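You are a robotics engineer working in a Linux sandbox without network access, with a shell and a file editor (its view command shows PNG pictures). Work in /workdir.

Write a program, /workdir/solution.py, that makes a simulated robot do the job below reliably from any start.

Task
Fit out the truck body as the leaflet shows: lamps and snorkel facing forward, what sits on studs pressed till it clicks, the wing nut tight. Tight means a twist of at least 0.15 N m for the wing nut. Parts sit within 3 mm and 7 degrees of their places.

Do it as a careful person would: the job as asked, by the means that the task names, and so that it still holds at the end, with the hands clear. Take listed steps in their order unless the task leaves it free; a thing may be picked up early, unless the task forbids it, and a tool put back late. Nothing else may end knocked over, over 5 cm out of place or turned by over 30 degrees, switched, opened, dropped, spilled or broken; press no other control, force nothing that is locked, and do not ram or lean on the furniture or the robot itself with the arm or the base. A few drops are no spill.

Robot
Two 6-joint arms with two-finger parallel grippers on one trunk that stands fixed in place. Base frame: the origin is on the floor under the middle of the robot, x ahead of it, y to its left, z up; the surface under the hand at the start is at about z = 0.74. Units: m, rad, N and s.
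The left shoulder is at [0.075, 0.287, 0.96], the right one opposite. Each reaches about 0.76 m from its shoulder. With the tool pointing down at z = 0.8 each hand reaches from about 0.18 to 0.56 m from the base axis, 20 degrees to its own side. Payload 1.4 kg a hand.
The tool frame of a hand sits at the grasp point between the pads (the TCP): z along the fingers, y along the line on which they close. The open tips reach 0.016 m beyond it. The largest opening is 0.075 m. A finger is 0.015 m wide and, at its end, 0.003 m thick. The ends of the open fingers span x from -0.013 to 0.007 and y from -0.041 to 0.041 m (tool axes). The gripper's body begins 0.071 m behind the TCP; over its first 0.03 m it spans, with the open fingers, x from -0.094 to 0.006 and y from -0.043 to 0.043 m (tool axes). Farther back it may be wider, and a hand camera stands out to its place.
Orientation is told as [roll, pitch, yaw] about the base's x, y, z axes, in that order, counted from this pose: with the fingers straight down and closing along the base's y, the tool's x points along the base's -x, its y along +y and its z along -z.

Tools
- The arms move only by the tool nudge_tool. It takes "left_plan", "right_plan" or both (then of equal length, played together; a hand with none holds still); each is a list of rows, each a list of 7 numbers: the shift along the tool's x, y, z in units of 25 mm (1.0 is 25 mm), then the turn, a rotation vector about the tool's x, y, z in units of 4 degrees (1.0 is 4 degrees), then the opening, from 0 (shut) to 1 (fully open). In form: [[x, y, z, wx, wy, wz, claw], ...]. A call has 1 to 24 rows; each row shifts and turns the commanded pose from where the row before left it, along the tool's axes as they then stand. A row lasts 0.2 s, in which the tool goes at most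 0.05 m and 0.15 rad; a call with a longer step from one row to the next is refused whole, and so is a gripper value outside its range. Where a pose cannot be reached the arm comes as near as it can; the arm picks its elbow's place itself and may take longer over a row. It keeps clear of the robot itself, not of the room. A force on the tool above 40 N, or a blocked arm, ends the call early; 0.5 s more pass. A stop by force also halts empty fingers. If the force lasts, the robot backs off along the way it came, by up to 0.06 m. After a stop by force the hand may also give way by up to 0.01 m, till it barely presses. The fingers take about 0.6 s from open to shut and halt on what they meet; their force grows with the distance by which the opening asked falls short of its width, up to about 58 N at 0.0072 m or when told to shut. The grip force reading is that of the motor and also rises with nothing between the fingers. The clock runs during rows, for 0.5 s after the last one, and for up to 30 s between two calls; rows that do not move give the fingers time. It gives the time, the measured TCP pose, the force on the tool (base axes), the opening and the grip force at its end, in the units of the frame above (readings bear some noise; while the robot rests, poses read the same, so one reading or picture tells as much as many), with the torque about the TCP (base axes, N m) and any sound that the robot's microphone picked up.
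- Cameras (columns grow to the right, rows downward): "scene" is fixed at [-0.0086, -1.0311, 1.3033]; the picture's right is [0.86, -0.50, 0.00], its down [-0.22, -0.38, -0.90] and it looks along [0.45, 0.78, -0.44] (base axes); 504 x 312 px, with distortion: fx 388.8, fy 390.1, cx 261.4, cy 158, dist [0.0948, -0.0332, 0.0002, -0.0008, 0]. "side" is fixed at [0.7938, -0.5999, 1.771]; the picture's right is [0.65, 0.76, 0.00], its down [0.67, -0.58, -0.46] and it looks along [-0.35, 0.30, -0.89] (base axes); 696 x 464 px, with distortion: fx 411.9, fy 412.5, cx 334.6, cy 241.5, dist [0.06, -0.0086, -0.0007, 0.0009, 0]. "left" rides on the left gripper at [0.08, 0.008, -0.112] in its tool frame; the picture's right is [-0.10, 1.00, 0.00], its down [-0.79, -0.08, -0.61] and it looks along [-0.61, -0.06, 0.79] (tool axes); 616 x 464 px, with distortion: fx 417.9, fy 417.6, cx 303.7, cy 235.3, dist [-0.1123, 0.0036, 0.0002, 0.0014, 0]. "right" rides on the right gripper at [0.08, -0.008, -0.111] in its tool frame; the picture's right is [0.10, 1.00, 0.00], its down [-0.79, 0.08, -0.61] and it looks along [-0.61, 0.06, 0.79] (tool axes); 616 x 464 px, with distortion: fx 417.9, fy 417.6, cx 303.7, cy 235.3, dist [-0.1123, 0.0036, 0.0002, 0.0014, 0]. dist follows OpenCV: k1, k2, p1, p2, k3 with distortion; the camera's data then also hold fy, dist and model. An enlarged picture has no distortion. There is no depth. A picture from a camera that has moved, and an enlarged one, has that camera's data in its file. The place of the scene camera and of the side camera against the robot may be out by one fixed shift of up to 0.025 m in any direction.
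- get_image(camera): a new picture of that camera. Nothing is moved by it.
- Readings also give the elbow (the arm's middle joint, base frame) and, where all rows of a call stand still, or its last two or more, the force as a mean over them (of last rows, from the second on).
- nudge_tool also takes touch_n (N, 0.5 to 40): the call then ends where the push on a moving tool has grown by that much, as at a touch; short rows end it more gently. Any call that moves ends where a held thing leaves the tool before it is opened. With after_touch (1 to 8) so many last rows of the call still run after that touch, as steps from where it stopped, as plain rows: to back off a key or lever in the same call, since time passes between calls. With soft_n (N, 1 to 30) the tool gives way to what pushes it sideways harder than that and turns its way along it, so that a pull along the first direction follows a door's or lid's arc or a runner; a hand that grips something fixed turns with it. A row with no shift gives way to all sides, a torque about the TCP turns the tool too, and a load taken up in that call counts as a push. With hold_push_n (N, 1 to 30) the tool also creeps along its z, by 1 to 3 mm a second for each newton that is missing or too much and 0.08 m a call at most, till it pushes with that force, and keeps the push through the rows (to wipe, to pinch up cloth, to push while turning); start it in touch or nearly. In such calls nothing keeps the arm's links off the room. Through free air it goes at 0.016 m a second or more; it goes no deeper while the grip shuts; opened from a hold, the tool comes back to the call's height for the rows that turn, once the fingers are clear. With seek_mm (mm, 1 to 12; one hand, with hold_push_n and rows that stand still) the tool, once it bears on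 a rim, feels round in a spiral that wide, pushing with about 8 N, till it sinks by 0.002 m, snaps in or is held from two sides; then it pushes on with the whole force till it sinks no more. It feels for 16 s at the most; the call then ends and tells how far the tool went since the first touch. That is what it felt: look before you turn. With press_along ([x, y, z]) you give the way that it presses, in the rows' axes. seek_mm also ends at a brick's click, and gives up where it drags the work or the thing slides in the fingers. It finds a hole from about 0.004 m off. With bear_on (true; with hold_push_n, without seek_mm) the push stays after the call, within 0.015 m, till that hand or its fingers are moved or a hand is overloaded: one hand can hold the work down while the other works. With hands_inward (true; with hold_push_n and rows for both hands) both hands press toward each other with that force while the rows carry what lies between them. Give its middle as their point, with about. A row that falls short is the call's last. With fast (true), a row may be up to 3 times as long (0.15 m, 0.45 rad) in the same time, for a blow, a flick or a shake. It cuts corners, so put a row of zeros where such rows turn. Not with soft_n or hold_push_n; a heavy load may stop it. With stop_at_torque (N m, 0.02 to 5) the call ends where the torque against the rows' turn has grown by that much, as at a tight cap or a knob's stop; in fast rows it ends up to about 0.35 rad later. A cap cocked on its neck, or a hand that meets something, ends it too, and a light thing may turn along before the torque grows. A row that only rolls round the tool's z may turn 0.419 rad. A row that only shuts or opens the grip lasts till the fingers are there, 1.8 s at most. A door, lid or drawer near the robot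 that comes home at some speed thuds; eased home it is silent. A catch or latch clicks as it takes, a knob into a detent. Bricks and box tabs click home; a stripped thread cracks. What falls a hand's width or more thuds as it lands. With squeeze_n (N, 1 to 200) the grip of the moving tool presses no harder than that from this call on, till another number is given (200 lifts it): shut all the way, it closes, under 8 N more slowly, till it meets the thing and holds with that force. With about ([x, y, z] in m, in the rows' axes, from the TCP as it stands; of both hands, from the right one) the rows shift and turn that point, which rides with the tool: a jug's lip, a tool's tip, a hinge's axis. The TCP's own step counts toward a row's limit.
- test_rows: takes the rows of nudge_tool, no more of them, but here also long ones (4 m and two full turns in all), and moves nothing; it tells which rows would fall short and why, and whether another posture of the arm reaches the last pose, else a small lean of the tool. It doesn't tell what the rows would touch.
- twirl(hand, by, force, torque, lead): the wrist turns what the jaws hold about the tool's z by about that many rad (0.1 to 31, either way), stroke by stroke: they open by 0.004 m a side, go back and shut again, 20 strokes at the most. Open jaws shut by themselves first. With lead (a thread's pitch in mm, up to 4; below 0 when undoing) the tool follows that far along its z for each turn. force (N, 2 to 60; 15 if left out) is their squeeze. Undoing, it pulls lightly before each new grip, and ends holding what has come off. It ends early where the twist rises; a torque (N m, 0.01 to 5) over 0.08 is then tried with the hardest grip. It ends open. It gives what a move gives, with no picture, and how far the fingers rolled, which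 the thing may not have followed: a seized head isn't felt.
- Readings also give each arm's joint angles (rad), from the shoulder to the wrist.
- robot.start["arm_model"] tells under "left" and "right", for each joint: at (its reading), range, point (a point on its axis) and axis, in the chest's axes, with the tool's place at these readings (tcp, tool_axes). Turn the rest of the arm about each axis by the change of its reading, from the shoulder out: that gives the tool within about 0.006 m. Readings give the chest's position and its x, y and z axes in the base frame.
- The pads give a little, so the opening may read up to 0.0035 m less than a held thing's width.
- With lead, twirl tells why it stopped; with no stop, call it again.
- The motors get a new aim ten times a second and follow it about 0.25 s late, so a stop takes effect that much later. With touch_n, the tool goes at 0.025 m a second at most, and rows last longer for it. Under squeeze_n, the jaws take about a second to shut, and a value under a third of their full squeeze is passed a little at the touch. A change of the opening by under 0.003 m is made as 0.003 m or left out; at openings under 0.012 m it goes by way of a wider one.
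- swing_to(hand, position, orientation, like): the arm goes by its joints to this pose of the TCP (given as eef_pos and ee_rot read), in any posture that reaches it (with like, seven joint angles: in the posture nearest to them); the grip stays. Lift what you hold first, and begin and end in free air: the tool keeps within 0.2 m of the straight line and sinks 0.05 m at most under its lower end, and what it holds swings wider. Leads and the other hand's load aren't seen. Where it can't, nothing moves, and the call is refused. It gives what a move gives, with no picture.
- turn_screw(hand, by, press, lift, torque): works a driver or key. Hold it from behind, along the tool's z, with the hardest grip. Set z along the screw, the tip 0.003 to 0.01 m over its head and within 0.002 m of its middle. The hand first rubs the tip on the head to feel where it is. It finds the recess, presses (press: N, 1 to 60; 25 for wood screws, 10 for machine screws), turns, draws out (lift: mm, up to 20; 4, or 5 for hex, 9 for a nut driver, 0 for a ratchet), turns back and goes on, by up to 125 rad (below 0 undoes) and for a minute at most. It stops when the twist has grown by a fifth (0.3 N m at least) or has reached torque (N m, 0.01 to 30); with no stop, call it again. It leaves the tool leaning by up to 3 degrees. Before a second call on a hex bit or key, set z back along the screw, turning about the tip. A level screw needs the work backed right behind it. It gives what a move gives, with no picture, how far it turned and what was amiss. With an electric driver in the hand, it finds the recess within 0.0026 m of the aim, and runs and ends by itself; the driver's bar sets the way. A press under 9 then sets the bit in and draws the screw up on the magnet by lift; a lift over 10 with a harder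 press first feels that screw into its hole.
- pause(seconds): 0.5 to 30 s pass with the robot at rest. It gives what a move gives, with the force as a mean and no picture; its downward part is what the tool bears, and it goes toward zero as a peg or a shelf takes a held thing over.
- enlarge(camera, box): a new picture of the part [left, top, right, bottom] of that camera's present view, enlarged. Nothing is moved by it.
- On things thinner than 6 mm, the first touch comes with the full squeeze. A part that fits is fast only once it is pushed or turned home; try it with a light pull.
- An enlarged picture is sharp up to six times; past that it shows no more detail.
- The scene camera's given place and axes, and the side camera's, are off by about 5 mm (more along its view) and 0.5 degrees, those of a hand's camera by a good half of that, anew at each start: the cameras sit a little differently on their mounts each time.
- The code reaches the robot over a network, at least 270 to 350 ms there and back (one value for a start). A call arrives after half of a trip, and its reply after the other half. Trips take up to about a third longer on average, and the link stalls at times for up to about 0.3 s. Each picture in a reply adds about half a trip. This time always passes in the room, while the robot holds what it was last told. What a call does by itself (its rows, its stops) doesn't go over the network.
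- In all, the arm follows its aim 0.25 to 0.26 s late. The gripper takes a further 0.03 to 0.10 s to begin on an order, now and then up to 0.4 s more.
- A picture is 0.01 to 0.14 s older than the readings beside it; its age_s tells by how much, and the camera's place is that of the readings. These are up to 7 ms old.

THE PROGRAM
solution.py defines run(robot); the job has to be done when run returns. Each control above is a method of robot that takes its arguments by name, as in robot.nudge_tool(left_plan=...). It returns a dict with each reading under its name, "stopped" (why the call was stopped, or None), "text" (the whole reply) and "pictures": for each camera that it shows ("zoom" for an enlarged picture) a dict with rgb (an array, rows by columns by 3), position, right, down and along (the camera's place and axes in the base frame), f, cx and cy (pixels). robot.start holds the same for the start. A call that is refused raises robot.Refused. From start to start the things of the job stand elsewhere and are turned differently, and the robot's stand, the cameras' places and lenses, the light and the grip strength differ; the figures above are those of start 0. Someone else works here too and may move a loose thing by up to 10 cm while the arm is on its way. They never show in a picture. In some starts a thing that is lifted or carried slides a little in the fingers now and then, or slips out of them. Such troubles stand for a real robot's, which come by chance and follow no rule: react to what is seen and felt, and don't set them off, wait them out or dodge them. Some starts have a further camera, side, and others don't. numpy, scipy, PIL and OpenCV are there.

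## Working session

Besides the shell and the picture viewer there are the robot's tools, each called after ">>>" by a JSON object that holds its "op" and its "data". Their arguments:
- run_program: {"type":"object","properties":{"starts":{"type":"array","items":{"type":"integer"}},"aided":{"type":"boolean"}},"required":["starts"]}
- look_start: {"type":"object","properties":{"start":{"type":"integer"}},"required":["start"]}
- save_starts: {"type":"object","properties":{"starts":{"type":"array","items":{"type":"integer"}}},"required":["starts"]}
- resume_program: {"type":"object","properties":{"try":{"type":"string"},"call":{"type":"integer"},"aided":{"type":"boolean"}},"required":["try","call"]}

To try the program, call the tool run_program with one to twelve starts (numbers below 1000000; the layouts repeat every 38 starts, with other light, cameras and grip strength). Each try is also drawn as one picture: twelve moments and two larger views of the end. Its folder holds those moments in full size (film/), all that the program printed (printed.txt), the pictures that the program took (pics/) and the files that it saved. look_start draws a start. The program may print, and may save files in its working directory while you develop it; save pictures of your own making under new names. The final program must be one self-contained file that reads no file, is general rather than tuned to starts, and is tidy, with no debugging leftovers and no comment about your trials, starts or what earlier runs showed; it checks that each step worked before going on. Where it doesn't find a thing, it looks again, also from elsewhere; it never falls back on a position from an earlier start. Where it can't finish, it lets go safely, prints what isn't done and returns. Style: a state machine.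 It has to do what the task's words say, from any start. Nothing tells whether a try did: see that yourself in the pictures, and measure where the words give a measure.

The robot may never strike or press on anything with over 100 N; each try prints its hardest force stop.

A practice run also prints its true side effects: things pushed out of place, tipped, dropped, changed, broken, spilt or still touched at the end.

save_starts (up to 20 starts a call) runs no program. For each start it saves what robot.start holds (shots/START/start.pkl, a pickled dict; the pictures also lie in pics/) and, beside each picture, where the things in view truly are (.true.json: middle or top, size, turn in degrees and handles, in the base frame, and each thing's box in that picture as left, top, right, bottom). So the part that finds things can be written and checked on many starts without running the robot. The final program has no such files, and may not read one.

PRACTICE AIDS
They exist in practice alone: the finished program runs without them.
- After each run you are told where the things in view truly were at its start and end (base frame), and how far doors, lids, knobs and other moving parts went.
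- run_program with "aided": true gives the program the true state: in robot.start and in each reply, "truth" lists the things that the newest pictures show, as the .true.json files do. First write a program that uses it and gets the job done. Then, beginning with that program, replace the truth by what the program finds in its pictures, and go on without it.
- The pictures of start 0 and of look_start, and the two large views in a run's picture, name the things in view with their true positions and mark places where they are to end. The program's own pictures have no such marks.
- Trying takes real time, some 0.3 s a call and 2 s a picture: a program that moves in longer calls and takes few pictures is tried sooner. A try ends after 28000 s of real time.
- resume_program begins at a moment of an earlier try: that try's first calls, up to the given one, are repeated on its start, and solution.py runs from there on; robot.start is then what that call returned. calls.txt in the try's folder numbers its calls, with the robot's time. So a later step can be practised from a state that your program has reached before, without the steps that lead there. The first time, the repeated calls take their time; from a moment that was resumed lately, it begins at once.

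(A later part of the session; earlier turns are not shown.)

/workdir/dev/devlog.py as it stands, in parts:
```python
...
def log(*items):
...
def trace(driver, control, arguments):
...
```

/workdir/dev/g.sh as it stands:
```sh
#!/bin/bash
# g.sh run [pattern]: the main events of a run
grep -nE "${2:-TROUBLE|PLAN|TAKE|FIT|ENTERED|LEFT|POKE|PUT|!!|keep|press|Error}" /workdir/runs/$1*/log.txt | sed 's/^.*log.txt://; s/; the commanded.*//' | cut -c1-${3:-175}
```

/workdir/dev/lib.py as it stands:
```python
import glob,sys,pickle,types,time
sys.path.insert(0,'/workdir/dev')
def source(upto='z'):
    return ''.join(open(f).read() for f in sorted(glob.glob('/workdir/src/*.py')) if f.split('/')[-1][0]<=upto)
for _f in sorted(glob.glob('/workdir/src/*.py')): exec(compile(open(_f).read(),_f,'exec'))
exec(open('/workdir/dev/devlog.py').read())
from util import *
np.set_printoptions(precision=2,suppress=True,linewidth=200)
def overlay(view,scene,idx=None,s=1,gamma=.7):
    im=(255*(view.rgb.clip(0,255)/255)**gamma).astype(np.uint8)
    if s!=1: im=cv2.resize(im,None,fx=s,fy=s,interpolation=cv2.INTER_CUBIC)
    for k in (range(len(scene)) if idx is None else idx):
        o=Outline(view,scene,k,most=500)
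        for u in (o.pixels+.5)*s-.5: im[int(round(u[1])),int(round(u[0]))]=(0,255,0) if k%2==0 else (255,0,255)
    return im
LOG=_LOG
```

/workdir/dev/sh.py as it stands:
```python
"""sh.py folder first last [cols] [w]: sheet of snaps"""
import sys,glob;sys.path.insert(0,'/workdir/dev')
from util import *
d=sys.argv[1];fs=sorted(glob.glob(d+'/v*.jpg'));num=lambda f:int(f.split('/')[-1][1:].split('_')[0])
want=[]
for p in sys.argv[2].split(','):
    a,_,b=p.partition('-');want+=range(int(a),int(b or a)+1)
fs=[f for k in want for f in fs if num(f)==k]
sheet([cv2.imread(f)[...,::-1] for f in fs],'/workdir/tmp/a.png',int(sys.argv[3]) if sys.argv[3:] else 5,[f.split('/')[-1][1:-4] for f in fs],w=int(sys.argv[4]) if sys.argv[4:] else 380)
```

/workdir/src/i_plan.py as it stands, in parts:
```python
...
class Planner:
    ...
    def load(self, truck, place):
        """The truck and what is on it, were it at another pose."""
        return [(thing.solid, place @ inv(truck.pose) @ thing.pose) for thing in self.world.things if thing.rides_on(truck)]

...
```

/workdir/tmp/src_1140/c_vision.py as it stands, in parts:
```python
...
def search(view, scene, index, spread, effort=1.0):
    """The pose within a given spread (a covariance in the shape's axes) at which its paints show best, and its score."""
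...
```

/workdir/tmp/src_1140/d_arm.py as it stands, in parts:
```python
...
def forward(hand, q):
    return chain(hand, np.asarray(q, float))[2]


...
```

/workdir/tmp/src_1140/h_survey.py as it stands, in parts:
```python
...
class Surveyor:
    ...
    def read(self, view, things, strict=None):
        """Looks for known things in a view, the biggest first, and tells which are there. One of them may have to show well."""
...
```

```bash
cd /workdir; rm -f tmp/a.png; python dev/sh.py runs/055_start55 37,336,338,339,342,345,351,353,356 3 520
```

```text
(no output)
```

View /workdir/tmp/a.png

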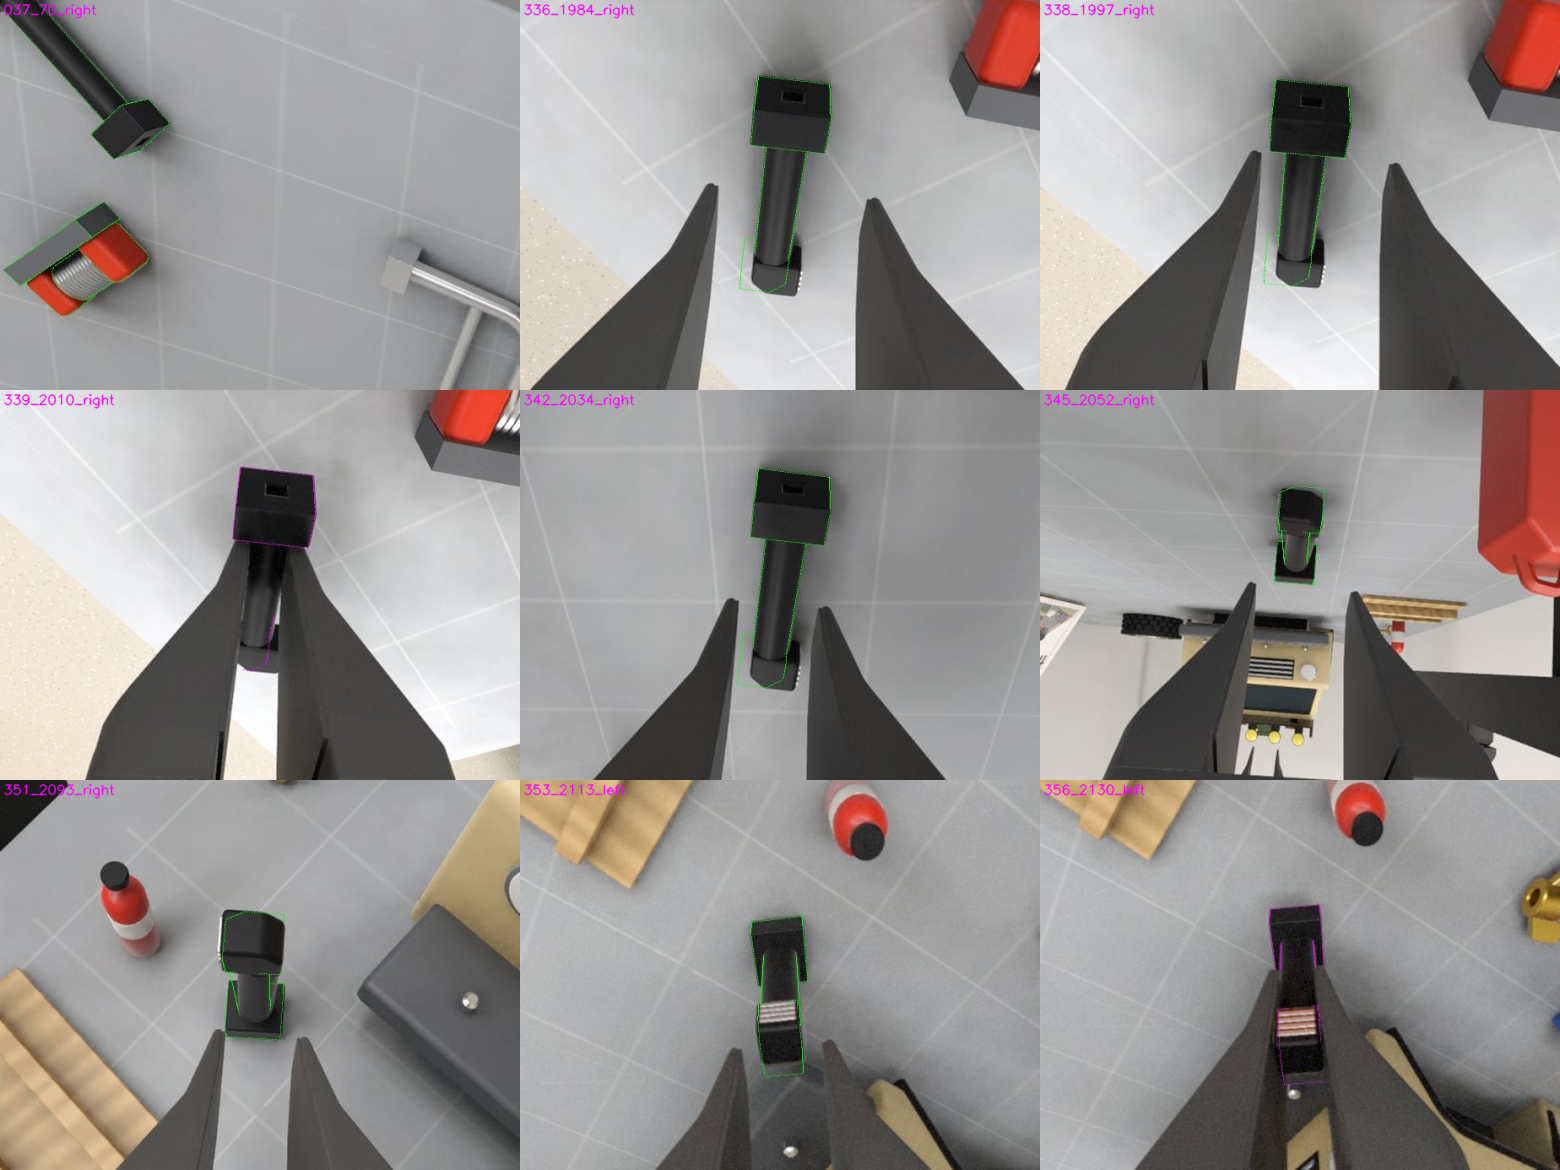

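```bash
cd /workdir; cat src/f_world.py
```

```text
# ---------------------------------------------------------------- what is where: one Kalman filter over arms, cameras and things

PALM = Shape(palm())
FINGERS = [Shape([(corners * (1, side, 1), paint, edges) for corners, paint, edges in finger()]) for side in SIDES]


def spread_of(position, angle):
    """A covariance from standard deviations in mm and degrees."""
    return np.diag(np.r_[np.broadcast_to(position, 3) * MM, np.broadcast_to(angle, 3) * DEG] ** 2)


def spread_about(place, point, position, angle):
    """The same for turns about a point and along the world's axes, told in the axes of a pose."""
    change = adjoint(inv(place) @ shift(point))
    return change @ spread_of(position, angle) @ change.T


def resting(solid, rotation, spot, height=TABLE_Z):
    """The pose in which a solid lies on a level top with its middle over a spot."""
    bottom = (rotation[..., 2, :] @ solid.corners.T).min(-1, keepdims=True)
    return poses(rotation, np.concatenate([spot[..., :2] - (rotation @ solid.middle)[..., :2], height - bottom], -1))


def settled(kind, place, height=TABLE_Z):
    """The nearest pose in which a thing can lie."""
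    options = [(rest, place @ twin) for rest in kind.lies for twin in kind.twins]
    rest, turned = max(options, key=lambda option: option[0][2] @ option[1][2, :3])
    turn = turned[:3, :3] @ rest.T
    rotation = rot_z(np.arctan2(turn[1, 0] - turn[0, 1], turn[0, 0] + turn[1, 1])) @ rest @ turned[:3, :3].T @ place[:3, :3]
    return resting(kind.solid, rotation, carry(place, kind.solid.middle), height)


def lying_spread(solid, place, position, yaw, tilt=0.3):
    return spread_about(place, carry(place, solid.middle), (position, position, 0.2), (tilt, tilt, yaw))


class Frame:
    """An uncertain pose that rides on a parent: an arm, another frame, or the world (None)."""

    def __init__(self, world, parent, local, spread):
        self.parent, self.local, self.slots = parent, local, world.claim(self, spread)

    def correct(self, step):
        self.local = self.local @ pose_of(step)

    @property
    def pose(self):
        return self.local if self.parent is None else self.parent.pose @ self.local

    def slopes(self, size):
        slopes = np.zeros((6, size)) if self.parent is None else adjoint(inv(self.local)) @ self.parent.slopes(size)
        slopes[:, self.slots] += np.eye(6)
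        return slopes


class Thing(Frame):
    def __init__(self, world, name, local):
        super().__init__(world, None, local, spread_of(100, 30))
        self.name, self.kind, self.solid = name, KINDS[name], KINDS[name].solid
        self.home = local
        world.things.append(self)

    @property
    def middle(self):
        return carry(self.pose, self.solid.middle)

    @property
    def foot(self):
        return self.kind.feet(self.pose).mean(0)

    def misfit(self, seat):
        """How far the worst of its pegs is beside and above its place at a pose, and by what angle it leans."""
        misses = self.kind.feet(self.pose) - self.kind.feet(seat)
        return norm(misses[:, :2], axis=1).max(), misses[:, 2].max(), np.arccos(np.clip(self.pose[2, 2], -1, 1))

    def rides_on(self, frame):
        return self is frame or self.parent is frame or (isinstance(self.parent, Thing) and self.parent.rides_on(frame))


class Camera(Frame):
    def __init__(self, world, name, picture, arm):
        self.name, self.gain, self.lens = name, None, {key: picture[key] for key in ('f', 'cx', 'cy')}
        self.size = np.array(np.shape(picture['rgb'])[1::-1])
        self.given = camera_pose(picture) if arm is None else inv(arm.read) @ camera_pose(picture)
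        super().__init__(world, arm, self.given, spread_of(16, 0.6) if arm is None else spread_of(2.5, 0.3))

    def view(self, picture):
        view = View(picture, self.gain)
        view.camera, self.gain = self, view.gain
        view.offset = inv(self.given if self.parent is None else self.parent.read @ self.given) @ camera_pose(picture)
        return view

    def pixels(self, points):
        return points[..., :2] / np.maximum(points[..., 2:], 1e-3) * self.lens['f'] + (self.lens['cx'], self.lens['cy'])


class Arm:
    """An arm's readings, and how its tool truly lies off them: by joint offsets, play, a tilt, a shift and a wandering rest."""
    DOUBTS = np.r_[0.012, 0.012, 0.02, 0.03, 0.03, 0.03, [0.0015] * 6, [0.004] * 3, [0.018] * 3, [0.0013] * 3, [0.004] * 3]

    def __init__(self, world, hand, reply):
        self.hand, self.errors, self.slots = hand, np.zeros(len(self.DOUBTS)), world.claim(self, np.diag(self.DOUBTS ** 2))
        self.q, self.play = read_posture(reply, hand), np.zeros(6)
        self.aim, self.learnt, self.opening, self.adrift = self.q, np.zeros((2, 6)), OPEN, True
        self.held, self.hold = None, 0.0
        self.note(reply)

    def note(self, reply):
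        """Takes in the readings and tells how far the joints went."""
        self.read, self.width = read_pose(reply, self.hand), reply[self.hand + '_width']
        self.force = np.array(reply.get(self.hand + '_mean force', reply[self.hand + '_ft_force']))
        self.moment = np.array(reply[self.hand + '_moment'])
        before, self.q = self.q, read_posture(reply, self.hand)
        self.play = (self.play + (self.q - before) / 0.002).clip(-1, 1)
        return norm(self.q - before)

    @property
    def emptied(self):
        return self.width < 0.3 * self.hold

    def leads(self, q, ways):
        """How far each joint's aim must lead to move it one way (1, -1) against its friction, or to leave it at ease (0)."""
        reach = UPPER_ARM * np.sin(q[1]) + FOREARM * np.sin(q[1] + q[2] - BEND)
        friction = np.array([0.006, max(0.074 * reach - 0.006, 0.006), 0.013, 0.017, 0.017, 0.012])
        return ways * friction + ((1 + ways) * self.learnt[0] + (1 - ways) * self.learnt[1]) / 2

    def aims(self, postures):
        """Aims that lead the joints through closely spaced postures, and the ways in which they last move."""
        at, ways, aims = self.q, np.zeros(6), []
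        for q in postures:
            at, ways = q, np.where(np.abs(q - at) > 1e-5, np.sign(q - at), ways)
            aims.append(q + self.leads(q, ways))
        return aims, ways

    def learn(self, wanted, ways):
        self.learnt += 0.35 * np.array([ways > 0, ways < 0]) * (wanted - self.q).clip(-0.015, 0.015)
        self.learnt = 0.97 * self.learnt.clip(-0.04, 0.04)

    def correct(self, step):
        self.errors = self.errors + step

    def effects(self, q):
        """The tool's pose as read, and the shift and turn (world axes) that each error gives it."""
        points, axes, tool = chain(self.hand, q)
        joints = np.concatenate([np.cross(axes, tool[..., None, :3, 3] - points), axes], -1)
        plain = np.broadcast_to(np.eye(6), joints.shape)
        return tool, np.concatenate([joints, joints * self.play[:, None], plain, plain], -2)

    def tool(self, q):
        tool, effects = self.effects(q)
        return displaced(tool, self.errors @ effects)

    def posture(self, tool):
        """The readings at which the tool truly has this pose, and their distance from the joints' limits."""
        q, margin = backward(self.hand, tool)
        for _ in range(3):
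            q, margin = backward(self.hand, displaced(tool, -self.errors @ self.effects(q)[1]))
        return q, margin

    @property
    def pose(self):
        return self.tool(self.q)

    def slopes(self, size):
        slopes = np.zeros((6, size))
        slopes[:, self.slots] = adjoint(pose(self.pose[:3, :3].T)) @ self.effects(self.q)[1].T
        return slopes

    def balls(self):
        return np.vstack([placed(self.pose, hand_balls(self.width)), link_balls(self.hand, self.q)])


def displaced(tools, steps):
    spins = Rotation.from_rotvec(steps[..., 3:].reshape(-1, 3)).as_matrix().reshape(steps.shape[:-1] + (3, 3))
    return poses(spins @ tools[..., :3, :3], tools[..., :3, 3] + steps[..., :3])


class World:
    def __init__(self, start):
        self.spread, self.owners, self.things, self.lost = np.zeros((0, 0)), [], [], []
        self.arms = {hand: Arm(self, hand, start) for hand in HANDS}
        self.cameras = {name: Camera(self, name, picture, self.arms.get(name)) for name, picture in start['pictures'].items()}
        self.grid, self.span = None, np.zeros((2, 2))

    def claim(self, owner, spread):
        first = len(self.spread)
        self.spread = block_diag(self.spread, spread)
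        self.owners.append(owner)
        return slice(first, len(self.spread))

    def note(self, reply):
        for arm in self.arms.values():
            kept, rest = np.exp(-arm.note(reply) / 0.6), slice(arm.slots.stop - 6, arm.slots.stop)
            arm.errors[-6:] *= kept
            self.spread[rest] *= kept
            self.spread[:, rest] *= kept
            self.spread[rest, rest] += (1 - kept ** 2) * np.diag(arm.DOUBTS[-6:] ** 2)

    def doubt(self, frame, spread):
        self.spread[frame.slots, frame.slots] += spread

    def put(self, frame, parent, local, spread):
        """Forgets what was known of a frame and places it anew."""
        frame.parent, frame.local = parent, local
        self.spread[frame.slots], self.spread[:, frame.slots] = 0, 0
        self.doubt(frame, spread)

    def relabel(self, thing, twin):
        """Turns a thing's axes to others in which it is the same."""
        change, thing.local = adjoint(inv(twin)), thing.local @ twin
        self.spread[thing.slots] = change @ self.spread[thing.slots]
        self.spread[:, thing.slots] = self.spread[:, thing.slots] @ change.T

    def lay(self, thing, camera, height=TABLE_Z, blur=2.5):
        """Takes a thing to have come to rest, within some mm of the line on which a camera now has it."""
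        place = settled(thing.kind, thing.pose, height)
        self.put(thing, None, place, lying_spread(thing.solid, place, 100, 30, thing.kind.wobble))
        sight = np.r_[unit(thing.middle - camera.pose[:3, 3]) @ place[:3, :3], 0, 0, 0]
        spread = spread_about(place, thing.middle, blur, (90, 90, 3)) + 0.01 * np.outer(sight, sight)
        self.fuse(camera, thing, inv(camera.pose) @ place, inv(spread))

    def lose(self, thing):
        """Leaves a thing, and what rides on it, out of account till it is found again."""
        self.hand_over(thing, None)
        self.lost += [one for one in self.things if one.rides_on(thing)]
        self.things = [one for one in self.things if one not in self.lost]

    def admit(self, name, place):
        """A thing that has been found, for the first time or again."""
        known = [thing for thing in self.lost if thing.name == name and thing.parent is None]
        if not known:
            return Thing(self, name, place)
        known[0].local = place
        self.things += [one for one in self.lost if one.rides_on(known[0])]
        self.lost = [one for one in self.lost if one not in self.things]
        return known[0]

    def between(self, base, frame):
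        """The pose of a frame in another, and its slopes with all that is uncertain."""
        size = len(self.spread)
        if base is None:
            return frame.pose, frame.slopes(size)
        place = inv(base.pose) @ frame.pose
        return place, frame.slopes(size) - adjoint(inv(place)) @ base.slopes(size)

    def spread_between(self, base, frame):
        slopes = self.between(base, frame)[1]
        return slopes @ self.spread @ slopes.T

    def hand_over(self, frame, parent):
        """Lets a frame ride on another parent from now on."""
        frame.local, slopes = self.between(parent, frame)
        frame.parent = parent
        self.spread[frame.slots] = slopes @ self.spread
        self.spread[:, frame.slots] = self.spread @ slopes.T

    def fuse(self, base, frame, measured, information, pull=np.zeros(6)):
        """Takes in a measurement of a frame's pose in another."""
        total = np.zeros(len(self.spread))
        for _ in range(3):
            place, slopes = self.between(base, frame)
            shared = self.spread @ slopes.T
            gain = shared @ inv(np.eye(6) + information @ slopes @ shared)
            step = gain @ (information @ (slopes @ total - step_of(inv(measured) @ place)) + pull) - total
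            total += step
            for owner in self.owners:
                owner.correct(step[owner.slots])
        self.spread -= gain @ information @ shared.T
        self.spread = (self.spread + self.spread.T) / 2

    def obstacles(self, *left_out):
        things = self.things + [thing for thing in self.lost if thing.name == 'truck' or thing.parent is not None]
        solids = [(thing.solid, thing.pose) for thing in things if not any(thing.rides_on(frame) for frame in left_out)]
        return solids + [STAND]

    def named(self, name):
        return [thing for thing in self.things if thing.name == name]

    # -------- pictures

    def scene(self, eye):
        """The things, then each hand's palm and two fingers, then the robot's stand, as a camera at this pose has them."""
        scene = [(thing.solid, thing.pose) for thing in self.things]
        for arm in self.arms.values():
            tool = arm.pose
            scene += [(PALM, tool)] + [(shape, tool @ shift(side * Y * arm.width / 2)) for shape, side in zip(FINGERS, SIDES)]
        return [(shape, inv(eye) @ place) for shape, place in scene] + [(KINDS['stand'].solid, inv(eye))]

    def expose(self, view):
        """Evens out the camera's exposure by the paints that the view should show."""
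        eye = view.camera.pose @ view.offset
        pixels = view.size * (np.indices((24, 24)).reshape(2, -1).T + 0.5) / 24
        rays = view.rays(pixels)
        _, which, _, paint, _ = cast(self.scene(eye), rays)
        spots = on_plane(inv(eye) @ shift(TABLE_Z * Z), rays)[:, :2]
        known = np.where(which < 0, (np.abs(spots - (0.5, -0.1)) < (0.25, 0.55)).all(1), which < len(self.things))
        weights = known / PAINT_SPREADS[paint, 0] ** 2 * np.where(PAINT_TONES[paint, 0] > 5, 1, 0.2)
        if known.sum() > 40:
            ratios = (np.exp(PAINT_TONES[paint, 0]) - 42) / (view.colours(pixels).sum(1) + 3)
            order = ratios.argsort()
            view.brighten(np.clip(ratios[order[np.searchsorted(weights[order].cumsum(), 0.4 * weights.sum())]], 0.5, 1.5))
            view.factor = ratios[order[np.searchsorted(weights[order].cumsum(), 0.4 * weights.sum())]]  # dev

    def accept(self, view, frame, match, floor, offset=np.eye(4)):
        """Fuses a match in a view, allowing for the faults of the model."""
        soften, change = inv(np.eye(6) + match.information @ floor), adjoint(inv(offset))
        self.fuse(view.camera, frame, view.offset @ match.place @ inv(offset),
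                  change.T @ soften @ match.information @ change, change.T @ soften @ match.pull)

    def see_grid(self, view):
        eye, floor = view.camera.pose @ view.offset, spread_of(0.2, 0.03)
        if self.grid is None:
            match = GridMatch(view, inv(eye) @ shift((0.45, 0, TABLE_Z)), spread_of((300, 300, 15), (4, 4, 30)), self.scene(eye))
            if match.quality < 0.5 or match.length < 100:
                return False
            found = eye @ match.place
            self.grid = Frame(self, None, pose(rot_z(vector_of(found[:3, :3])[2]), (*found[:2, 3], TABLE_Z)), spread_of((100, 100, 0), (0, 0, 20)))
        else:
            spread = self.spread_between(view.camera, self.grid) + spread_of(0.5, 0.1)
            match = GridMatch(view, inv(eye) @ self.grid.pose, spread, self.scene(eye))
            log('   grid', view.camera.name, match.quality, match.length, getattr(match, 'surprise', 0))  # dev
            if match.quality < 0.5 or match.length < 80 or match.surprise > 35:
                return False
            if max(spread[0, 0], spread[1, 1]) > (0.2 * PITCH) ** 2:  # one line may be taken for the next
                floor = spread_of((500, 500, 0.2), 0.03)
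            else:
                self.span = np.sort(np.vstack([self.span, 0.98 * match.span]), 0)[[0, -1]]
        self.accept(view, self.grid, match, floor)
        return True

    def see_fingers(self, view):
        """Sets a hand's camera right against the fingers that it shows."""
        arm = view.camera.parent
        for k, side in enumerate(SIDES):
            scene, offset = self.scene(view.camera.pose @ view.offset), shift(side * Y * arm.width / 2)
            index, change = len(self.things) + 3 * HANDS.index(arm.hand) + 1 + k, adjoint(inv(offset))
            spread = change @ self.spread_between(view.camera, arm) @ change.T + spread_of(0.3, 0.2)
            match = Match(view, scene, index, spread, search(view, scene, index, spread)[0])
            log('   finger', arm.hand, match.quality, match.length, match.surprise)  # dev
            if match.quality > 0.4 and match.surprise < 30:
                self.accept(view, arm, match, spread_of(0.4, 0.3), offset)

    def see(self, view, thing, least=0.45):
        """Looks for a thing where it should be: True if it is there, False if not, None if it is out of sight."""
        scene, index = self.scene(view.camera.pose @ view.offset), self.things.index(thing)
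        outline = Outline(view, scene, index, 150)
        if len(outline) < 12:
            return None
        middle = outline.points.mean(0)
        flaw = 0.25 * MM / norm(outline.points.std(0))  # by this share the part of it that is in view may differ from its model
        sight = np.r_[middle - inv(scene[index][1])[:3, 3], 0, 0, 0]
        floor = spread_about(np.eye(4), middle, 0.15, np.hypot(0.05, flaw / DEG)) + flaw ** 2 * np.outer(sight, sight)
        spread = self.spread_between(view.camera, thing) + floor
        slopes = outline.slopes(view, scene[index][1])[1]
        wide = np.einsum('ni,ij,nj->n', slopes, spread, slopes).mean() > 2.5 ** 2
        guesses = [None] + ([search(view, scene, index, spread)[0]] if wide else [])
        match = max((Match(view, scene, index, spread, guess) for guess in guesses), key=lambda match: match.quality - 0.005 * match.surprise)
        log('   see', view.camera.name, thing.name, 'wide' * int(wide), match.quality, match.length / MM, match.surprise, step_of(inv(scene[index][1]) @ match.place) * UNITS)  # dev
        if match.length < min(1.2 * thing.solid.radius, 0.1):
            return None
        if match.quality < least or match.surprise > 30:
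            return False
        self.accept(view, thing, match, floor)
        return True
```

```bash
cd /workdir; cat src/e_parts.py
```

```text
# ---------------------------------------------------------------- the parts: how each can be held, and where it belongs

@dataclasses.dataclass(eq=False)
class Pinch:
    """Where the fingers can close on a thing (mm, in its own axes)."""
    point: tuple
    axis: np.ndarray
    width: float
    depths: tuple   # how far the fingertips may reach past the point
    cost: float = 0.0
    arc: float = 180     # by how many degrees the hand may be turned about the axis
    skims: bool = False  # the fingertips have to slide on the table


@dataclasses.dataclass(eq=False)
class Grasp:
    pinch: Pinch
    tool: np.ndarray
    cost: float = 0.0
    rough: bool = False  # the pads do not lie flat on the thing, which may turn between them

    @property
    def width(self):
        return self.pinch.width * MM


class Grasps(list):
    """Grasps with their poses, the spaces they need and their costs as arrays."""

    def __init__(self, grasps):
        super().__init__(grasps)
        self.tools = np.array([grasp.tool for grasp in self]).reshape(-1, 4, 4)
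        self.costs, self.widths = np.array([grasp.cost for grasp in self]), np.array([grasp.width for grasp in self])

    def sweeps(self):
        return sweeps(self.tools, self.widths + 6 * MM)

    def where(self, good):
        return Grasps(itertools.compress(self, good))


def spins(count):
    return poses(turns(2, np.arange(count) * 2 * np.pi / count), np.zeros(3))


UPRIGHT = np.eye(3)


@dataclasses.dataclass(eq=False)
class Kind:
    """What is known of a kind of thing beforehand. Lengths are in mm, in the thing's own axes."""
    pieces: object
    pinches: tuple = ()
    folds: int = 1            # it is the same again after this part of a turn about its z
    pegs: tuple = ((0, 0),)   # where studs, or the walls of a holder, first meet it
    entry: float = 6          # how high over its seat they do so
    crown: tuple = None       # where a fingertip can press it home, if it clicks
    push: float = 0           # and with how many newtons
    rests: tuple = (UPRIGHT,)  # how it usually lies on the table
    wobble: float = 0.3       # and by how many degrees it may lean from that
    topples: float = 0        # from how many degrees about its y it falls back upright when let go
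    rolls: tuple = ()         # how it lies once it has rolled, if it does not stay on its side
    ends: tuple = ()          # more points at which it can be got hold of

    def solid(self):
        return Solid(self.pieces())

    def feet(self, place):
        """Where its pegs are at a pose."""
        return carry(place, MM * np.array([(x, y, 0) for x, y in self.pegs]))

    def twins(self):
        return spins(self.folds)

    def lies(self):
        """Every way in which it can come to rest, also after a fall."""
        found, corners = [*self.rests, *self.rolls], self.solid.corners - self.solid.balls[:, :3].mean(0)
        ups = -ConvexHull(corners).equations[:, :3]
        tipped = turns(2, np.arange(8) * np.pi / 4) @ rot_x(10 * DEG) @ Z
        for up in ups[(ups @ corners.T).min(1).argsort()[::-1]]:
            lie = rot_of(unit(np.cross(up, Z) + 1e-9 * X) * np.arccos(np.clip(up[2], -1, 1)))
            steady = (tipped @ lie @ corners.T).min(1).max() < (corners @ up).min() + 0.1 * MM
            if steady and (self.twins[:, :3, :3] @ up @ np.array(found)[:, 2].T).max() < np.cos(25 * DEG):
                found.append(lie)
        return found

    @property
    def leavings(self):
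        """The ways in which it may be put down."""
        tilts = [rot_y(share * self.topples * DEG) for share in (-1, -0.5, 0.5, 1) if self.topples]
        return [*self.rests, *tilts]

    def grasps(self):
        """Every way to hold the thing that keeps the hand off the rest of it."""
        found = []
        for pinch in self.pinches:
            start = unit(np.cross(pinch.axis, X if abs(pinch.axis[0]) < 0.01 else Z if abs(pinch.axis[2]) < 0.01 else Y))
            for angle, side, depth in itertools.product(np.arange(-pinch.arc, pinch.arc, 7.5) * DEG, SIDES, pinch.depths):
                along, across = rot_of(pinch.axis * angle) @ start, side * pinch.axis
                tool = pose(np.c_[np.cross(across, along), across, along], MM * (pinch.point + along * (depth - 16)))
                found.append(Grasp(pinch, tool, pinch.cost + 1 - depth / max(pinch.depths)))
        return self.fitting(found)

    def fitting(self, grasps):
        grasps, itself = Grasps(grasps), [(self.solid, np.eye(4))]
        grasps = grasps.where(clearance(sweeps(grasps.tools, grasps.widths + 5 * MM, 0), itself, -1, MM) > 0.3 * MM)
        faces = grasps.tools[:, None] @ poses(np.eye(3), np.outer(grasps.widths / 2 + MM, SIDES)[..., None] * Y)
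        return grasps.where(clearance(placed(faces, FINGER_FACE), itself, -1, MM).min(1) > 0.2 * MM)

    def rough_grasps(self, place, feasible, random):
        """Ways to get hold of the thing at a pose from any side, among the tool poses that pass a test; if few do, also close to those."""
        ways = np.radians(list(itertools.product(range(0, 360, 15), (0, 12, -12, 24, -24), range(-56, 57, 8))))
        rotations = place[:3, :3].T @ turns(2, ways[:, 0]) @ turns(0, ways[:, 1]) @ turns(1, ways[:, 2]) @ DOWN
        points = np.unique(np.vstack([carry(twin, [pinch.point for pinch in self.pinches] + list(self.ends)) for twin in self.twins]).round(), axis=0)
        tools = np.array([poses(rotations, MM * (point + rotations[..., 2] * (depth - 16))) for point in points for depth in (6, 2)]).reshape(-1, 4, 4)
        tools = tools[feasible(place @ tools)]
        if 0 < len(tools) < 1000:
            others = displaced(random.choice(tools, 4000), random.normal(0, np.repeat((1.5 * MM, 5 * DEG), 3), (4000, 6)))
            tools = np.vstack([tools, others[feasible(place @ others)]])
        across = np.arange(-34, 35)
        pad = MM * np.float32([(x, y, z, 0) for y in across for x in (-5, 0, 5) for z in (6, 11, 15)])
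        free = clearance(placed(tools, pad).reshape(-1, len(across), 9, 4), [(self.solid, np.eye(4))], -1, MM) > 0
        found = []
        for tool, low, high in zip(tools, np.where(free & (across <= 0), across, -99).max(1), np.where(free & (across >= 0), across, 99).min(1)):
            if 4 < high - low < 64:
                point = carry(tool, MM * np.array([0, (low + high) / 2, 12]))
                pinch, slant = Pinch(point / MM, tool[:3, 1], high - low - 1, ()), abs(place[2, :3] @ tool[:3, 1])
                found.append(Grasp(pinch, tool @ shift(MM * Y * (low + high) / 2), 2 * slant + norm(point - self.solid.middle) / 0.05, True))
        return self.fitting(found)

    def pokes(self):
        """Ways to set the shut fingertips on its crown."""
        shut = Pinch(self.crown, Y, -6, ())
        leans = [rot_z(way) @ rot_y(tilt) @ rot_z(-way) for tilt in np.arange(0, 41, 10) * DEG for way in np.arange(8 if tilt else 1) * np.pi / 4]
        tools = (poses(np.array(leans), MM * np.array(self.crown))[:, None] @ spins(8) @ pose(DOWN, (0, 0, 0.016))).reshape(-1, 4, 4)
        return Grasps(Grasp(shut, shift(Z * ((self.crown[2] + 1.5) * MM - placed(tool, FINGER_BALLS)[:, 2].min())) @ tool) for tool in tools)


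def can_kind(paint):
    pinches = Pinch((0, 0, 31), Y, 33.5, (8, 5)), Pinch((0, 0, 33), X, 15.4, (8, 5)), Pinch((0, 0, 20), Y, 33.5, (5, 2), 0.7)
    return Kind(lambda: can(paint), pinches, 2, ((0, 17), (0, -17)), 14)


def round_pinches(point, axis, about, angles, width, depths, cost=0.0):
    """Pinches on something round, whose axes are turned about it by some degrees."""
    return [Pinch(point, rot_of(about * angle * DEG) @ axis, width, depths, cost + abs(angle) / 60) for angle in angles]


ROLL = 18 * DEG  # by which the nut rolls till a wing touches the table
KINDS = {
    'leaflet': Kind(leaflet, wobble=0.03), 'stand': Kind(stand), 'berth': Kind(lambda: [(slab(486, 194, 0, 150), 'tan', 'none')]),
    'truck': Kind(truck, [Pinch((x, side * 92.4, 80), Y, 5, (13, 10, 7), (-x - 100) / 50) for x in (-105, -125) for side in SIDES] +
                  [Pinch((-228.9, y, 80), X, 5, (13, 10), 4) for y in (-60, 0, 60)], wobble=0.03),
    'pallet': Kind(pallet, [Pinch((side * 16, 0, 9), X, 7, (3.5, 2)) for side in SIDES], 2),
    'rack': Kind(rack, [pinch for x in (-25, 0, 22) for side in SIDES for pinch in
                        round_pinches((x, side * 76.8, 29.3), Y, X, (0, 25, -25, 45, -45), 5.6, (12, 7), abs(x) / 40)],
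                 pegs=((31.6, 48), (31.6, -48), (-52.7, 58), (-52.7, -58)), crown=(-10, 0, 11.3), push=24),
    'lamp': Kind(lamp, round_pinches((2.5, 0, 18.6), Y, X, (0, 15, -15, 30, -30), 20, (7, 5, 3)) +
                 [Pinch((0, 0, 18.6), X, 14, (7, 4), 0.2), Pinch((2, 0, 14.3), Z, 28.6, (6, 3), 1)],
                 crown=(3, 0, 28.6), push=17, rests=(rot_y(-90 * DEG), UPRIGHT)),
    'board': Kind(board, [Pinch((0, 0, 5), Y, 28, (4, 3))], 2, ((29, 0), (-29, 0)), crown=(0, 0, 7.6), push=24, ends=((25, 0, 5),)),
    'case': Kind(case, [Pinch((0, 0, 21), Y, 36, (10, 6)), Pinch((0, 0, 21), X, 57, (10, 6))], 2, ((16, 0), (-16, 0)), crown=(0, 0, 28), push=24),
    'snorkel': Kind(snorkel, [Pinch((0, 0, z), rot_z(a * DEG) @ X, 11.4, (7, 4, 2), cost) for z, cost in ((22, 0), (42, 0.2)) for a in (0, 45, 90, 135)] +
                    [Pinch((0, 0, 63), Y, 10.4, (10, 6), 0.2)], crown=(2, 0, 70.2), push=24, rests=(rot_x(93 * DEG), rot_x(-93 * DEG), UPRIGHT), wobble=1, ends=((0, 0, 6),)),
    'winch': Kind(winch, [Pinch((0, 0, 18), Y, 46, (9, 5, 3)), Pinch((0, 0, 17), X, 19.7, (7, 5), 0.3), Pinch((0, 0, 13), Z, 26, (7, 4), 0.7)],
                  2, ((0, 14), (0, -14)), crown=(0, 0, 26), push=24, rests=(rot_y(93 * DEG), UPRIGHT), wobble=1, topples=18),
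    'bull bar': Kind(bull_bar, round_pinches((0, 0, 72.1), X, Y, (20, -20), 8, (10, 6)) +
                     [Pinch((0, 0, 72.1), X, 8, (10, 6), 1.3), Pinch((0, 0, 40.5), Z, 5, (5, 3), 0.5)] +
                     [Pinch((0, side * 62, z), Y, 8, (6, 4, 2), 1) for side in SIDES for z in (19, 27, 48)],
                     2, ((0, 62), (0, -62)), crown=(0, 0, 76.1), push=24, rests=(rot_y(96 * DEG), UPRIGHT)),
    'water can': can_kind('blue'), 'fuel can': can_kind('red'),
    'cooler': Kind(cooler, [Pinch((0, 0, 28), Y, 50.5, (10, 6)), Pinch((0, 0, 28), X, 35, (10, 6))], 2, ((0, 14), (0, -14)), crown=(0, 0, 36.3), push=24),
    'extinguisher': Kind(extinguisher, [Pinch((0, 0, 28), Y, 13.6, (8, 5, 2))], 12, entry=14),
    'tyre': Kind(tyre, [Pinch((0, 0, 28), Y, 16, (6, 4))], 12, entry=42, ends=((35, 0, 27),)),
    'nut': Kind(wing_nut, [Pinch((0, 0, 13), Y, 31.6, (6, 4, 3, 1.5), 0.3), Pinch((0, 0, 6), X, 13.6, (3.5, 2))] +
                [Pinch((-3, 0, 13), rot_z(side * ROLL / 2) @ Y, 31.6, (4, 3, 2, 1), 0.7, 37.5, True) for side in SIDES],
                2, entry=9, rests=(rot_y(90 * DEG), UPRIGHT), wobble=5, topples=26, rolls=[rot_y(90 * DEG) @ rot_z(side * ROLL) for side in SIDES], ends=((0, 0, 6),)),
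}

STAND = (KINDS['stand'].solid, np.eye(4))
Step = collections.namedtuple('Step', 'name base at')  # a kind, what it goes on, and where (mm)

JOB = [Step('rack', 'truck', (-7.9, 0, 148.1)),
       *[Step('lamp', 'rack', (59.4, y, 11.3)) for y in (57, 19, -19, -57)],
       *[Step('board', 'rack', (-10.5, y, 11.3)) for y in (47, -47)],
       Step('case', 'rack', (-10.4, 0, 11.3)), Step('snorkel', 'truck', (96.4, -79.9, 85.8)),
       Step('winch', 'truck', (226.9, 0, 34.5)), Step('bull bar', 'truck', (226.9, 0, 34.5)),
       Step('water can', 'truck', (-186.3, -52, 62.3)), Step('fuel can', 'truck', (-208.3, -52, 62.3)),
       Step('cooler', 'truck', (-112.7, -50, 62.3)), Step('extinguisher', 'truck', (-157.4, -51.9, 62.3)),
       Step('tyre', 'truck', (-156.6, 38.1, 62.3)), Step('nut', 'truck', (-156.6, 38.1, 95.3))]


def seats_of(step):
    """The poses on its base at which a step's part is in its place."""
    return shift(np.multiply(step.at, MM)) @ (spins(12) if step.name == 'nut' else KINDS[step.name].twins)


def seats_on_truck(step):
    return (seats_of(JOB[0]) if step.base == 'rack' else np.eye(4)) @ seats_of(step)


def built(place, steps):
    """The solids and poses of a truck at a pose that has the parts of some steps on it."""
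    return [(KINDS['truck'].solid, place)] + [(KINDS[step.name].solid, place @ seats_on_truck(step)[0]) for step in steps]
```

```bash
cd /workdir; cat > tmp/t10.py <<'E'
exec(open('/workdir/dev/lib.py').read())
import re,glob
for run in ['045_start7','046_start13','046_start7','054_start8','055_start44','055_start48','055_start53','055_start55','055_start60']:
    L=open(f'runs/{run}/log.txt').read().splitlines()
    T=pickle.load(open(f'/workdir/runs/{run}/trace.pkl','rb'))
    last=None;act=None
    for l in L:
        if ' TAKE ' in l: take=l[:34]
        if '  shut' in l: last=l[:32]
        if re.search(' (FIT|PUT|SCREW) |hover|landed|feel|tow',l): act=l[:26]
        if 'left the tool' in l:
            t=float(l.split()[0]);e=min(T,key=lambda e:abs(e['t']-t));h=e['hand']
            print(run,take,'|',last,'|',act,'| t',t,forward(h,e[h][0])[:3,3].round(2), 'thud' in l)
E
python tmp/t10.py; dev/g.sh 055_start60 "TROUBLE|PLAN|TAKE|FIT|ENTERED|LEFT|POKE|PUT|!!|press|seated|landed|in hand|sink|SCREW" 170 | awk -F: '$1>2950 && $1<3125'
```

```text
045_start7  603.0 TAKE board left (0, 0, 5) [ |  626.3   shut 26.90 of 28.00 53. |  597.9   landed -0.48 [0.4 | t 628.2 [0.36 0.13 0.79] False
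046_start13  363.5 TAKE snorkel right (0, 0, 4 |  417.6   shut 9.60 of 11.40 57.9 |  419.9 PUT snorkel [0.25 - | t 426.3 [ 0.34 -0.43  0.95] True
046_start7 1209.0 TAKE bull bar right (0, 0,  | 1238.4   shut 7.50 of 8.00 54.40 | 1268.9 PUT bull bar [0.33  | t 1271.2 [ 0.33 -0.35  0.87] False
054_start8 2161.7 TAKE nut left (0, 0, 13) [0 | 2189.5   shut 30.70 of 31.60 50. | 2232.6 SCREW 0.84 left lea | t 2593.3 [0.49 0.23 0.86] False
055_start44 1854.3 TAKE winch left (0, 0, 18)  | 1895.9   shut 44.90 of 46.00 53. | 1898.1 FIT winch left lean | t 1910.1 [0.57 0.33 1.  ] True
055_start48 3478.6 TAKE nut left (0, 0, 13) [0 | 3502.4   shut 30.70 of 31.60 51. | 3534.8 SCREW 0.87 left lea | t 3998.3 [0.41 0.02 0.86] False
055_start53  804.0 TAKE rack left (0, -76.8, 2 |  841.4   shut 4.80 of 5.60 51.20 |  844.0 FIT rack left lean  | t 848.3 [ 0.44 -0.09  0.95] False
055_start53 2048.8 TAKE bull bar right (0, 62, | 2075.8   shut 8.00 of 8.00 50.70 | 2078.0 PUT bull bar [0.34  | t 2081.8 [ 0.37 -0.39  0.82] False
055_start53 2148.3 TAKE bull bar right (0, -62 | 2171.8   shut 8.00 of 8.00 51.00 | 2174.0 PUT bull bar [0.41  | t 2197.2 [ 0.52 -0.22  0.95] True
055_start53 3163.8 TAKE nut left [-3.37 -4.94  | 3123.9   shut 4.80 of 5.00 51.00 | 3156.4   tow [1.04 -0.06 0 | t 3186.7 [0.23 0.37 0.76] False
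055_start55  791.8 TAKE rack left (0, -76.8, 2 |  836.6   shut 4.70 of 5.60 57.20 |  838.8 FIT rack left lean  | t 844.1 [ 0.5  -0.03  0.96] False
055_start55 4110.9 TAKE nut right (0, 0, 13) [ | 4140.8   shut 30.70 of 31.60 56. | 4100.1   landed [-1.44 -1. | t 4142.4 [0.27 0.05 0.78] False
2959:3253.6   in hand [2.40 0.21 -3.52 1.90 0.53 -0.49] [1.11 0.34 0.39 1.15 1.26 1.47]
2960:3253.6 PUT nut [0.36 -0.49 0.74] lean 50.12
2966:3272.0   landed -1.67 [-3.58 -4.01 -3.42 -0.76 1.48 -0.39]
2970:3277.3 PLAN nut direct 4.96 best 4.96 further 0.00 take 0.05 final 0.08 211
2971:3277.3 TAKE nut right (0, 0, 13) [0 1 0] lean 45.60 q [-0.41 0.46 2.55 -0.51 1.95 0.42]
2990:3302.6   in hand [0.31 -0.32 0.18 -0.74 -1.23 -0.52] [1.29 0.26 0.38 1.18 1.34 2.13]
2991:3302.6 FIT nut right lean 43.75 q [0.99 1.11 0.70 0.96 2.20 0.93]
3031:3352.2   landed [0.31 -0.39 6.40 -1.80 0.11 0.36] F [-3.50 -3.30 6.50]
3044:3372.7 ENTERED nut 0
3048:3378.1 LEFT nut True False [2.88 -0.39 8.70 -1.75 -4.63 -2.23] TRUE -
3049:3378.1 TROUBLE check the nut does not sit in its place
3052:3378.1 PLAN nut direct 0.17 best 0.17 further 0.00 take 0.08 final 0.08 1
3053:3378.1 TAKE nut left (0, 0, 6) [1 0 0] lean 4.92 q [-0.28 0.40 1.80 0.79 1.58 -1.76]
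3083:3424.1   in hand [0.52 -0.23 0.50 0.85 0.19 -1.02] [0.26 0.77 1.06 1.15 1.09 1.05]
3084:3424.1 FIT nut left lean 0.90 q [-0.29 0.49 1.70 0.91 1.57 -1.79]
3101:3430.5 TROUBLE fit the truck is not where it was
3102:3430.5 PUT nut [0.42 0.33 0.74] lean 1.88
3103:3440.1   !! nudge_tool stopped in row 19 (left hand): the force on the tool passed its limit at 40 N (the readings are from after the stop)
3104:3440.1 TROUBLE recover the left arm was stopped
```

```bash
cd /workdir; sed -n '3028,3106p' runs/055_start60/log.txt | cut -c1-150 | grep -vE "trim|grid" | grep -vE "see (left|right) (lamp|board|case|water|fuel|cooler|exting|winch|bull|snorkel|leaflet)"
```

```text
3348.7    see right nut  0.79 97.30 9.19 [-0.05 -0.49 -0.16 -0.12 -0.32 -1.29]
3348.7    -> v517_3348_right.jpg
3348.7   hover 1.04 [1.17 0.56 12.00 -1.23 -0.20 0.31] [1.10 0.24 0.39 0.57 0.74 1.25]
3352.2   landed [0.31 -0.39 6.40 -1.80 0.11 0.36] F [-3.50 -3.30 6.50]
3353.9    feel 2.24 0.03 drag 1.05 urge 14.00 sunk 0.23
3355.6    feel -2.22 0.28 drag 1.23 urge 16.07 sunk -0.09
3357.3    feel 2.33 -0.33 drag 1.40 urge 18.14 sunk 1.15
3359.0    feel -2.30 -0.39 drag 1.57 urge 23.18 sunk 0.96
3360.7    feel 2.00 0.05 drag 1.74 urge 26.39 sunk 0.79
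3362.4    feel -2.74 -0.39 drag 1.94 urge 27.74 sunk 1.02
3364.1    feel 2.19 -0.03 drag 2.07 urge 32.28 sunk 0.53
3365.8    feel -2.95 -0.05 drag 2.25 urge 33.92 sunk 0.62
3367.5    feel 1.92 0.08 drag 2.35 urge 37.02 sunk 0.39
3369.3    feel -3.44 0.22 drag 2.40 urge 39.53 sunk 0.49
3371.0    feel 1.75 0.30 drag 2.40 urge 42.05 sunk 0.40
3372.7    feel -3.61 0.16 drag 2.40 urge 44.82 sunk 0.46
3372.7 ENTERED nut 0
3378.1    see right truck wide 0.57 5.06 3.54 [-0.09 0.93 1.65 0.22 0.09 -0.03]
3378.1    see right nut wide 0.84 113.42 9.56 [-2.48 1.02 2.13 4.33 3.66 0.44]
3378.1    -> v518_3378_right.jpg
3378.1 LEFT nut True False [2.88 -0.39 8.70 -1.75 -4.63 -2.23] TRUE -
3378.1 TROUBLE check the nut does not sit in its place
3378.1 == keep 1702 16  wall 2293 cpu 305 span [-0.20 -0.78 0.37 0.50]
3378.1 BERTH [0.38 -0.01] [0.38 -0.01] []
3378.1 PLAN nut direct 0.17 best 0.17 further 0.00 take 0.08 final 0.08 1
3378.1 TAKE nut left (0, 0, 6) [1 0 0] lean 4.92 q [-0.28 0.40 1.80 0.79 1.58 -1.76]
3401.4    see left truck  0.71 365.35 2.03 [0.37 0.63 -0.21 0.02 -0.03 0.04]
3401.4    see left tyre  0.66 483.68 2.31 [-0.43 -0.49 1.24 -0.26 0.03 -0.03]
3401.4    see left pallet  0.82 381.90 0.39 [-0.32 -0.53 0.45 0.11 0.09 -0.02]
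3401.4    see left nut wide 0.74 113.45 8.36 [2.74 0.77 -0.10 -0.44 -3.90 1.20]
3401.4    -> v519_3401_left.jpg
3401.4    see left truck  0.86 8.75 0.02 [0.02 0.13 -0.05 0.02 -0.01 0.03]
3401.4    see left nut wide 0.83 115.63 4.63 [0.62 -0.58 -0.80 -1.00 -2.80 0.69]
3401.4    -> v520_3401_left.jpg
3406.6    see left truck wide 0.82 8.26 0.04 [-0.10 -0.10 -0.14 0.01 0.01 0.00]
3406.6    see left nut wide 0.84 111.40 0.99 [0.40 0.03 0.09 -0.02 -1.36 0.14]
3406.6    -> v521_3406_left.jpg
3411.1   settled 2 1.66
3413.8    see left truck wide 0.82 3.61 0.01 [-0.01 -0.05 -0.06 0.00 -0.01 -0.00]
3413.8    see left nut wide 0.84 110.99 1.00 [0.16 0.16 0.03 -0.18 -1.28 0.26]
3413.8    -> v522_3413_left.jpg
3419.9   settled 3 0.68
3421.6   shut 12.80 of 13.60 54.40 [0.06 0.44 -0.40 0.44 -0.76 0.40]
3424.1    see left nut wide 0.80 86.06 2.38 [-0.71 0.46 -0.01 -0.64 1.67 0.87]
3424.1    -> v523_3424_left.jpg
3424.1   in hand [0.52 -0.23 0.50 0.85 0.19 -1.02] [0.26 0.77 1.06 1.15 1.09 1.05]
3424.1 FIT nut left lean 0.90 q [-0.29 0.49 1.70 0.91 1.57 -1.79]
3427.2   adrift [7.02 -4.73 -45.12 26.08 -6.11 -0.48]
3430.5   adrift [7.22 -19.15 -19.52 7.61 -4.56 0.17]
3430.5    see left truck  0.18 323.39 1.91 [0.23 -0.92 0.60 0.02 0.01 -0.18]
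3430.5    see left tyre  0.25 517.68 2.15 [-0.20 -0.13 0.53 -0.47 0.14 -0.25]
3430.5    see left pallet  0.81 194.99 1.54 [-0.44 -0.43 0.66 0.35 -0.07 0.26]
3430.5    see left nut  0.81 83.13 2.51 [-0.37 0.07 0.33 -1.94 1.51 0.43]
3430.5    -> v524_3430_left.jpg
3430.5    -> v525_3430_scene.jpg
3430.5    -> v526_3430_side.jpg
3430.5    see scene truck wide 0.52 2012.05 31.90 [-2.50 6.27 -0.50 0.61 0.46 -0.98]
3430.5    see side truck wide 0.19 2437.87 8.60 [3.07 -0.64 -3.78 0.04 0.11 0.37]
3430.5 TROUBLE fit the truck is not where it was
3430.5 PUT nut [0.42 0.33 0.74] lean 1.88
3440.1   !! nudge_tool stopped in row 19 (left hand): the force on the tool passed its limit at 40 N (the readings are from after the stop); the comma
3440.1 TROUBLE recover the left arm was stopped
3440.1    case 42
3440.1   identify scene ('truck',) [0.33 0.13 0.82] truck q 0.54 l 1.07 shown 1.00 room 5.65 [0.36 0.25 0.82]
```

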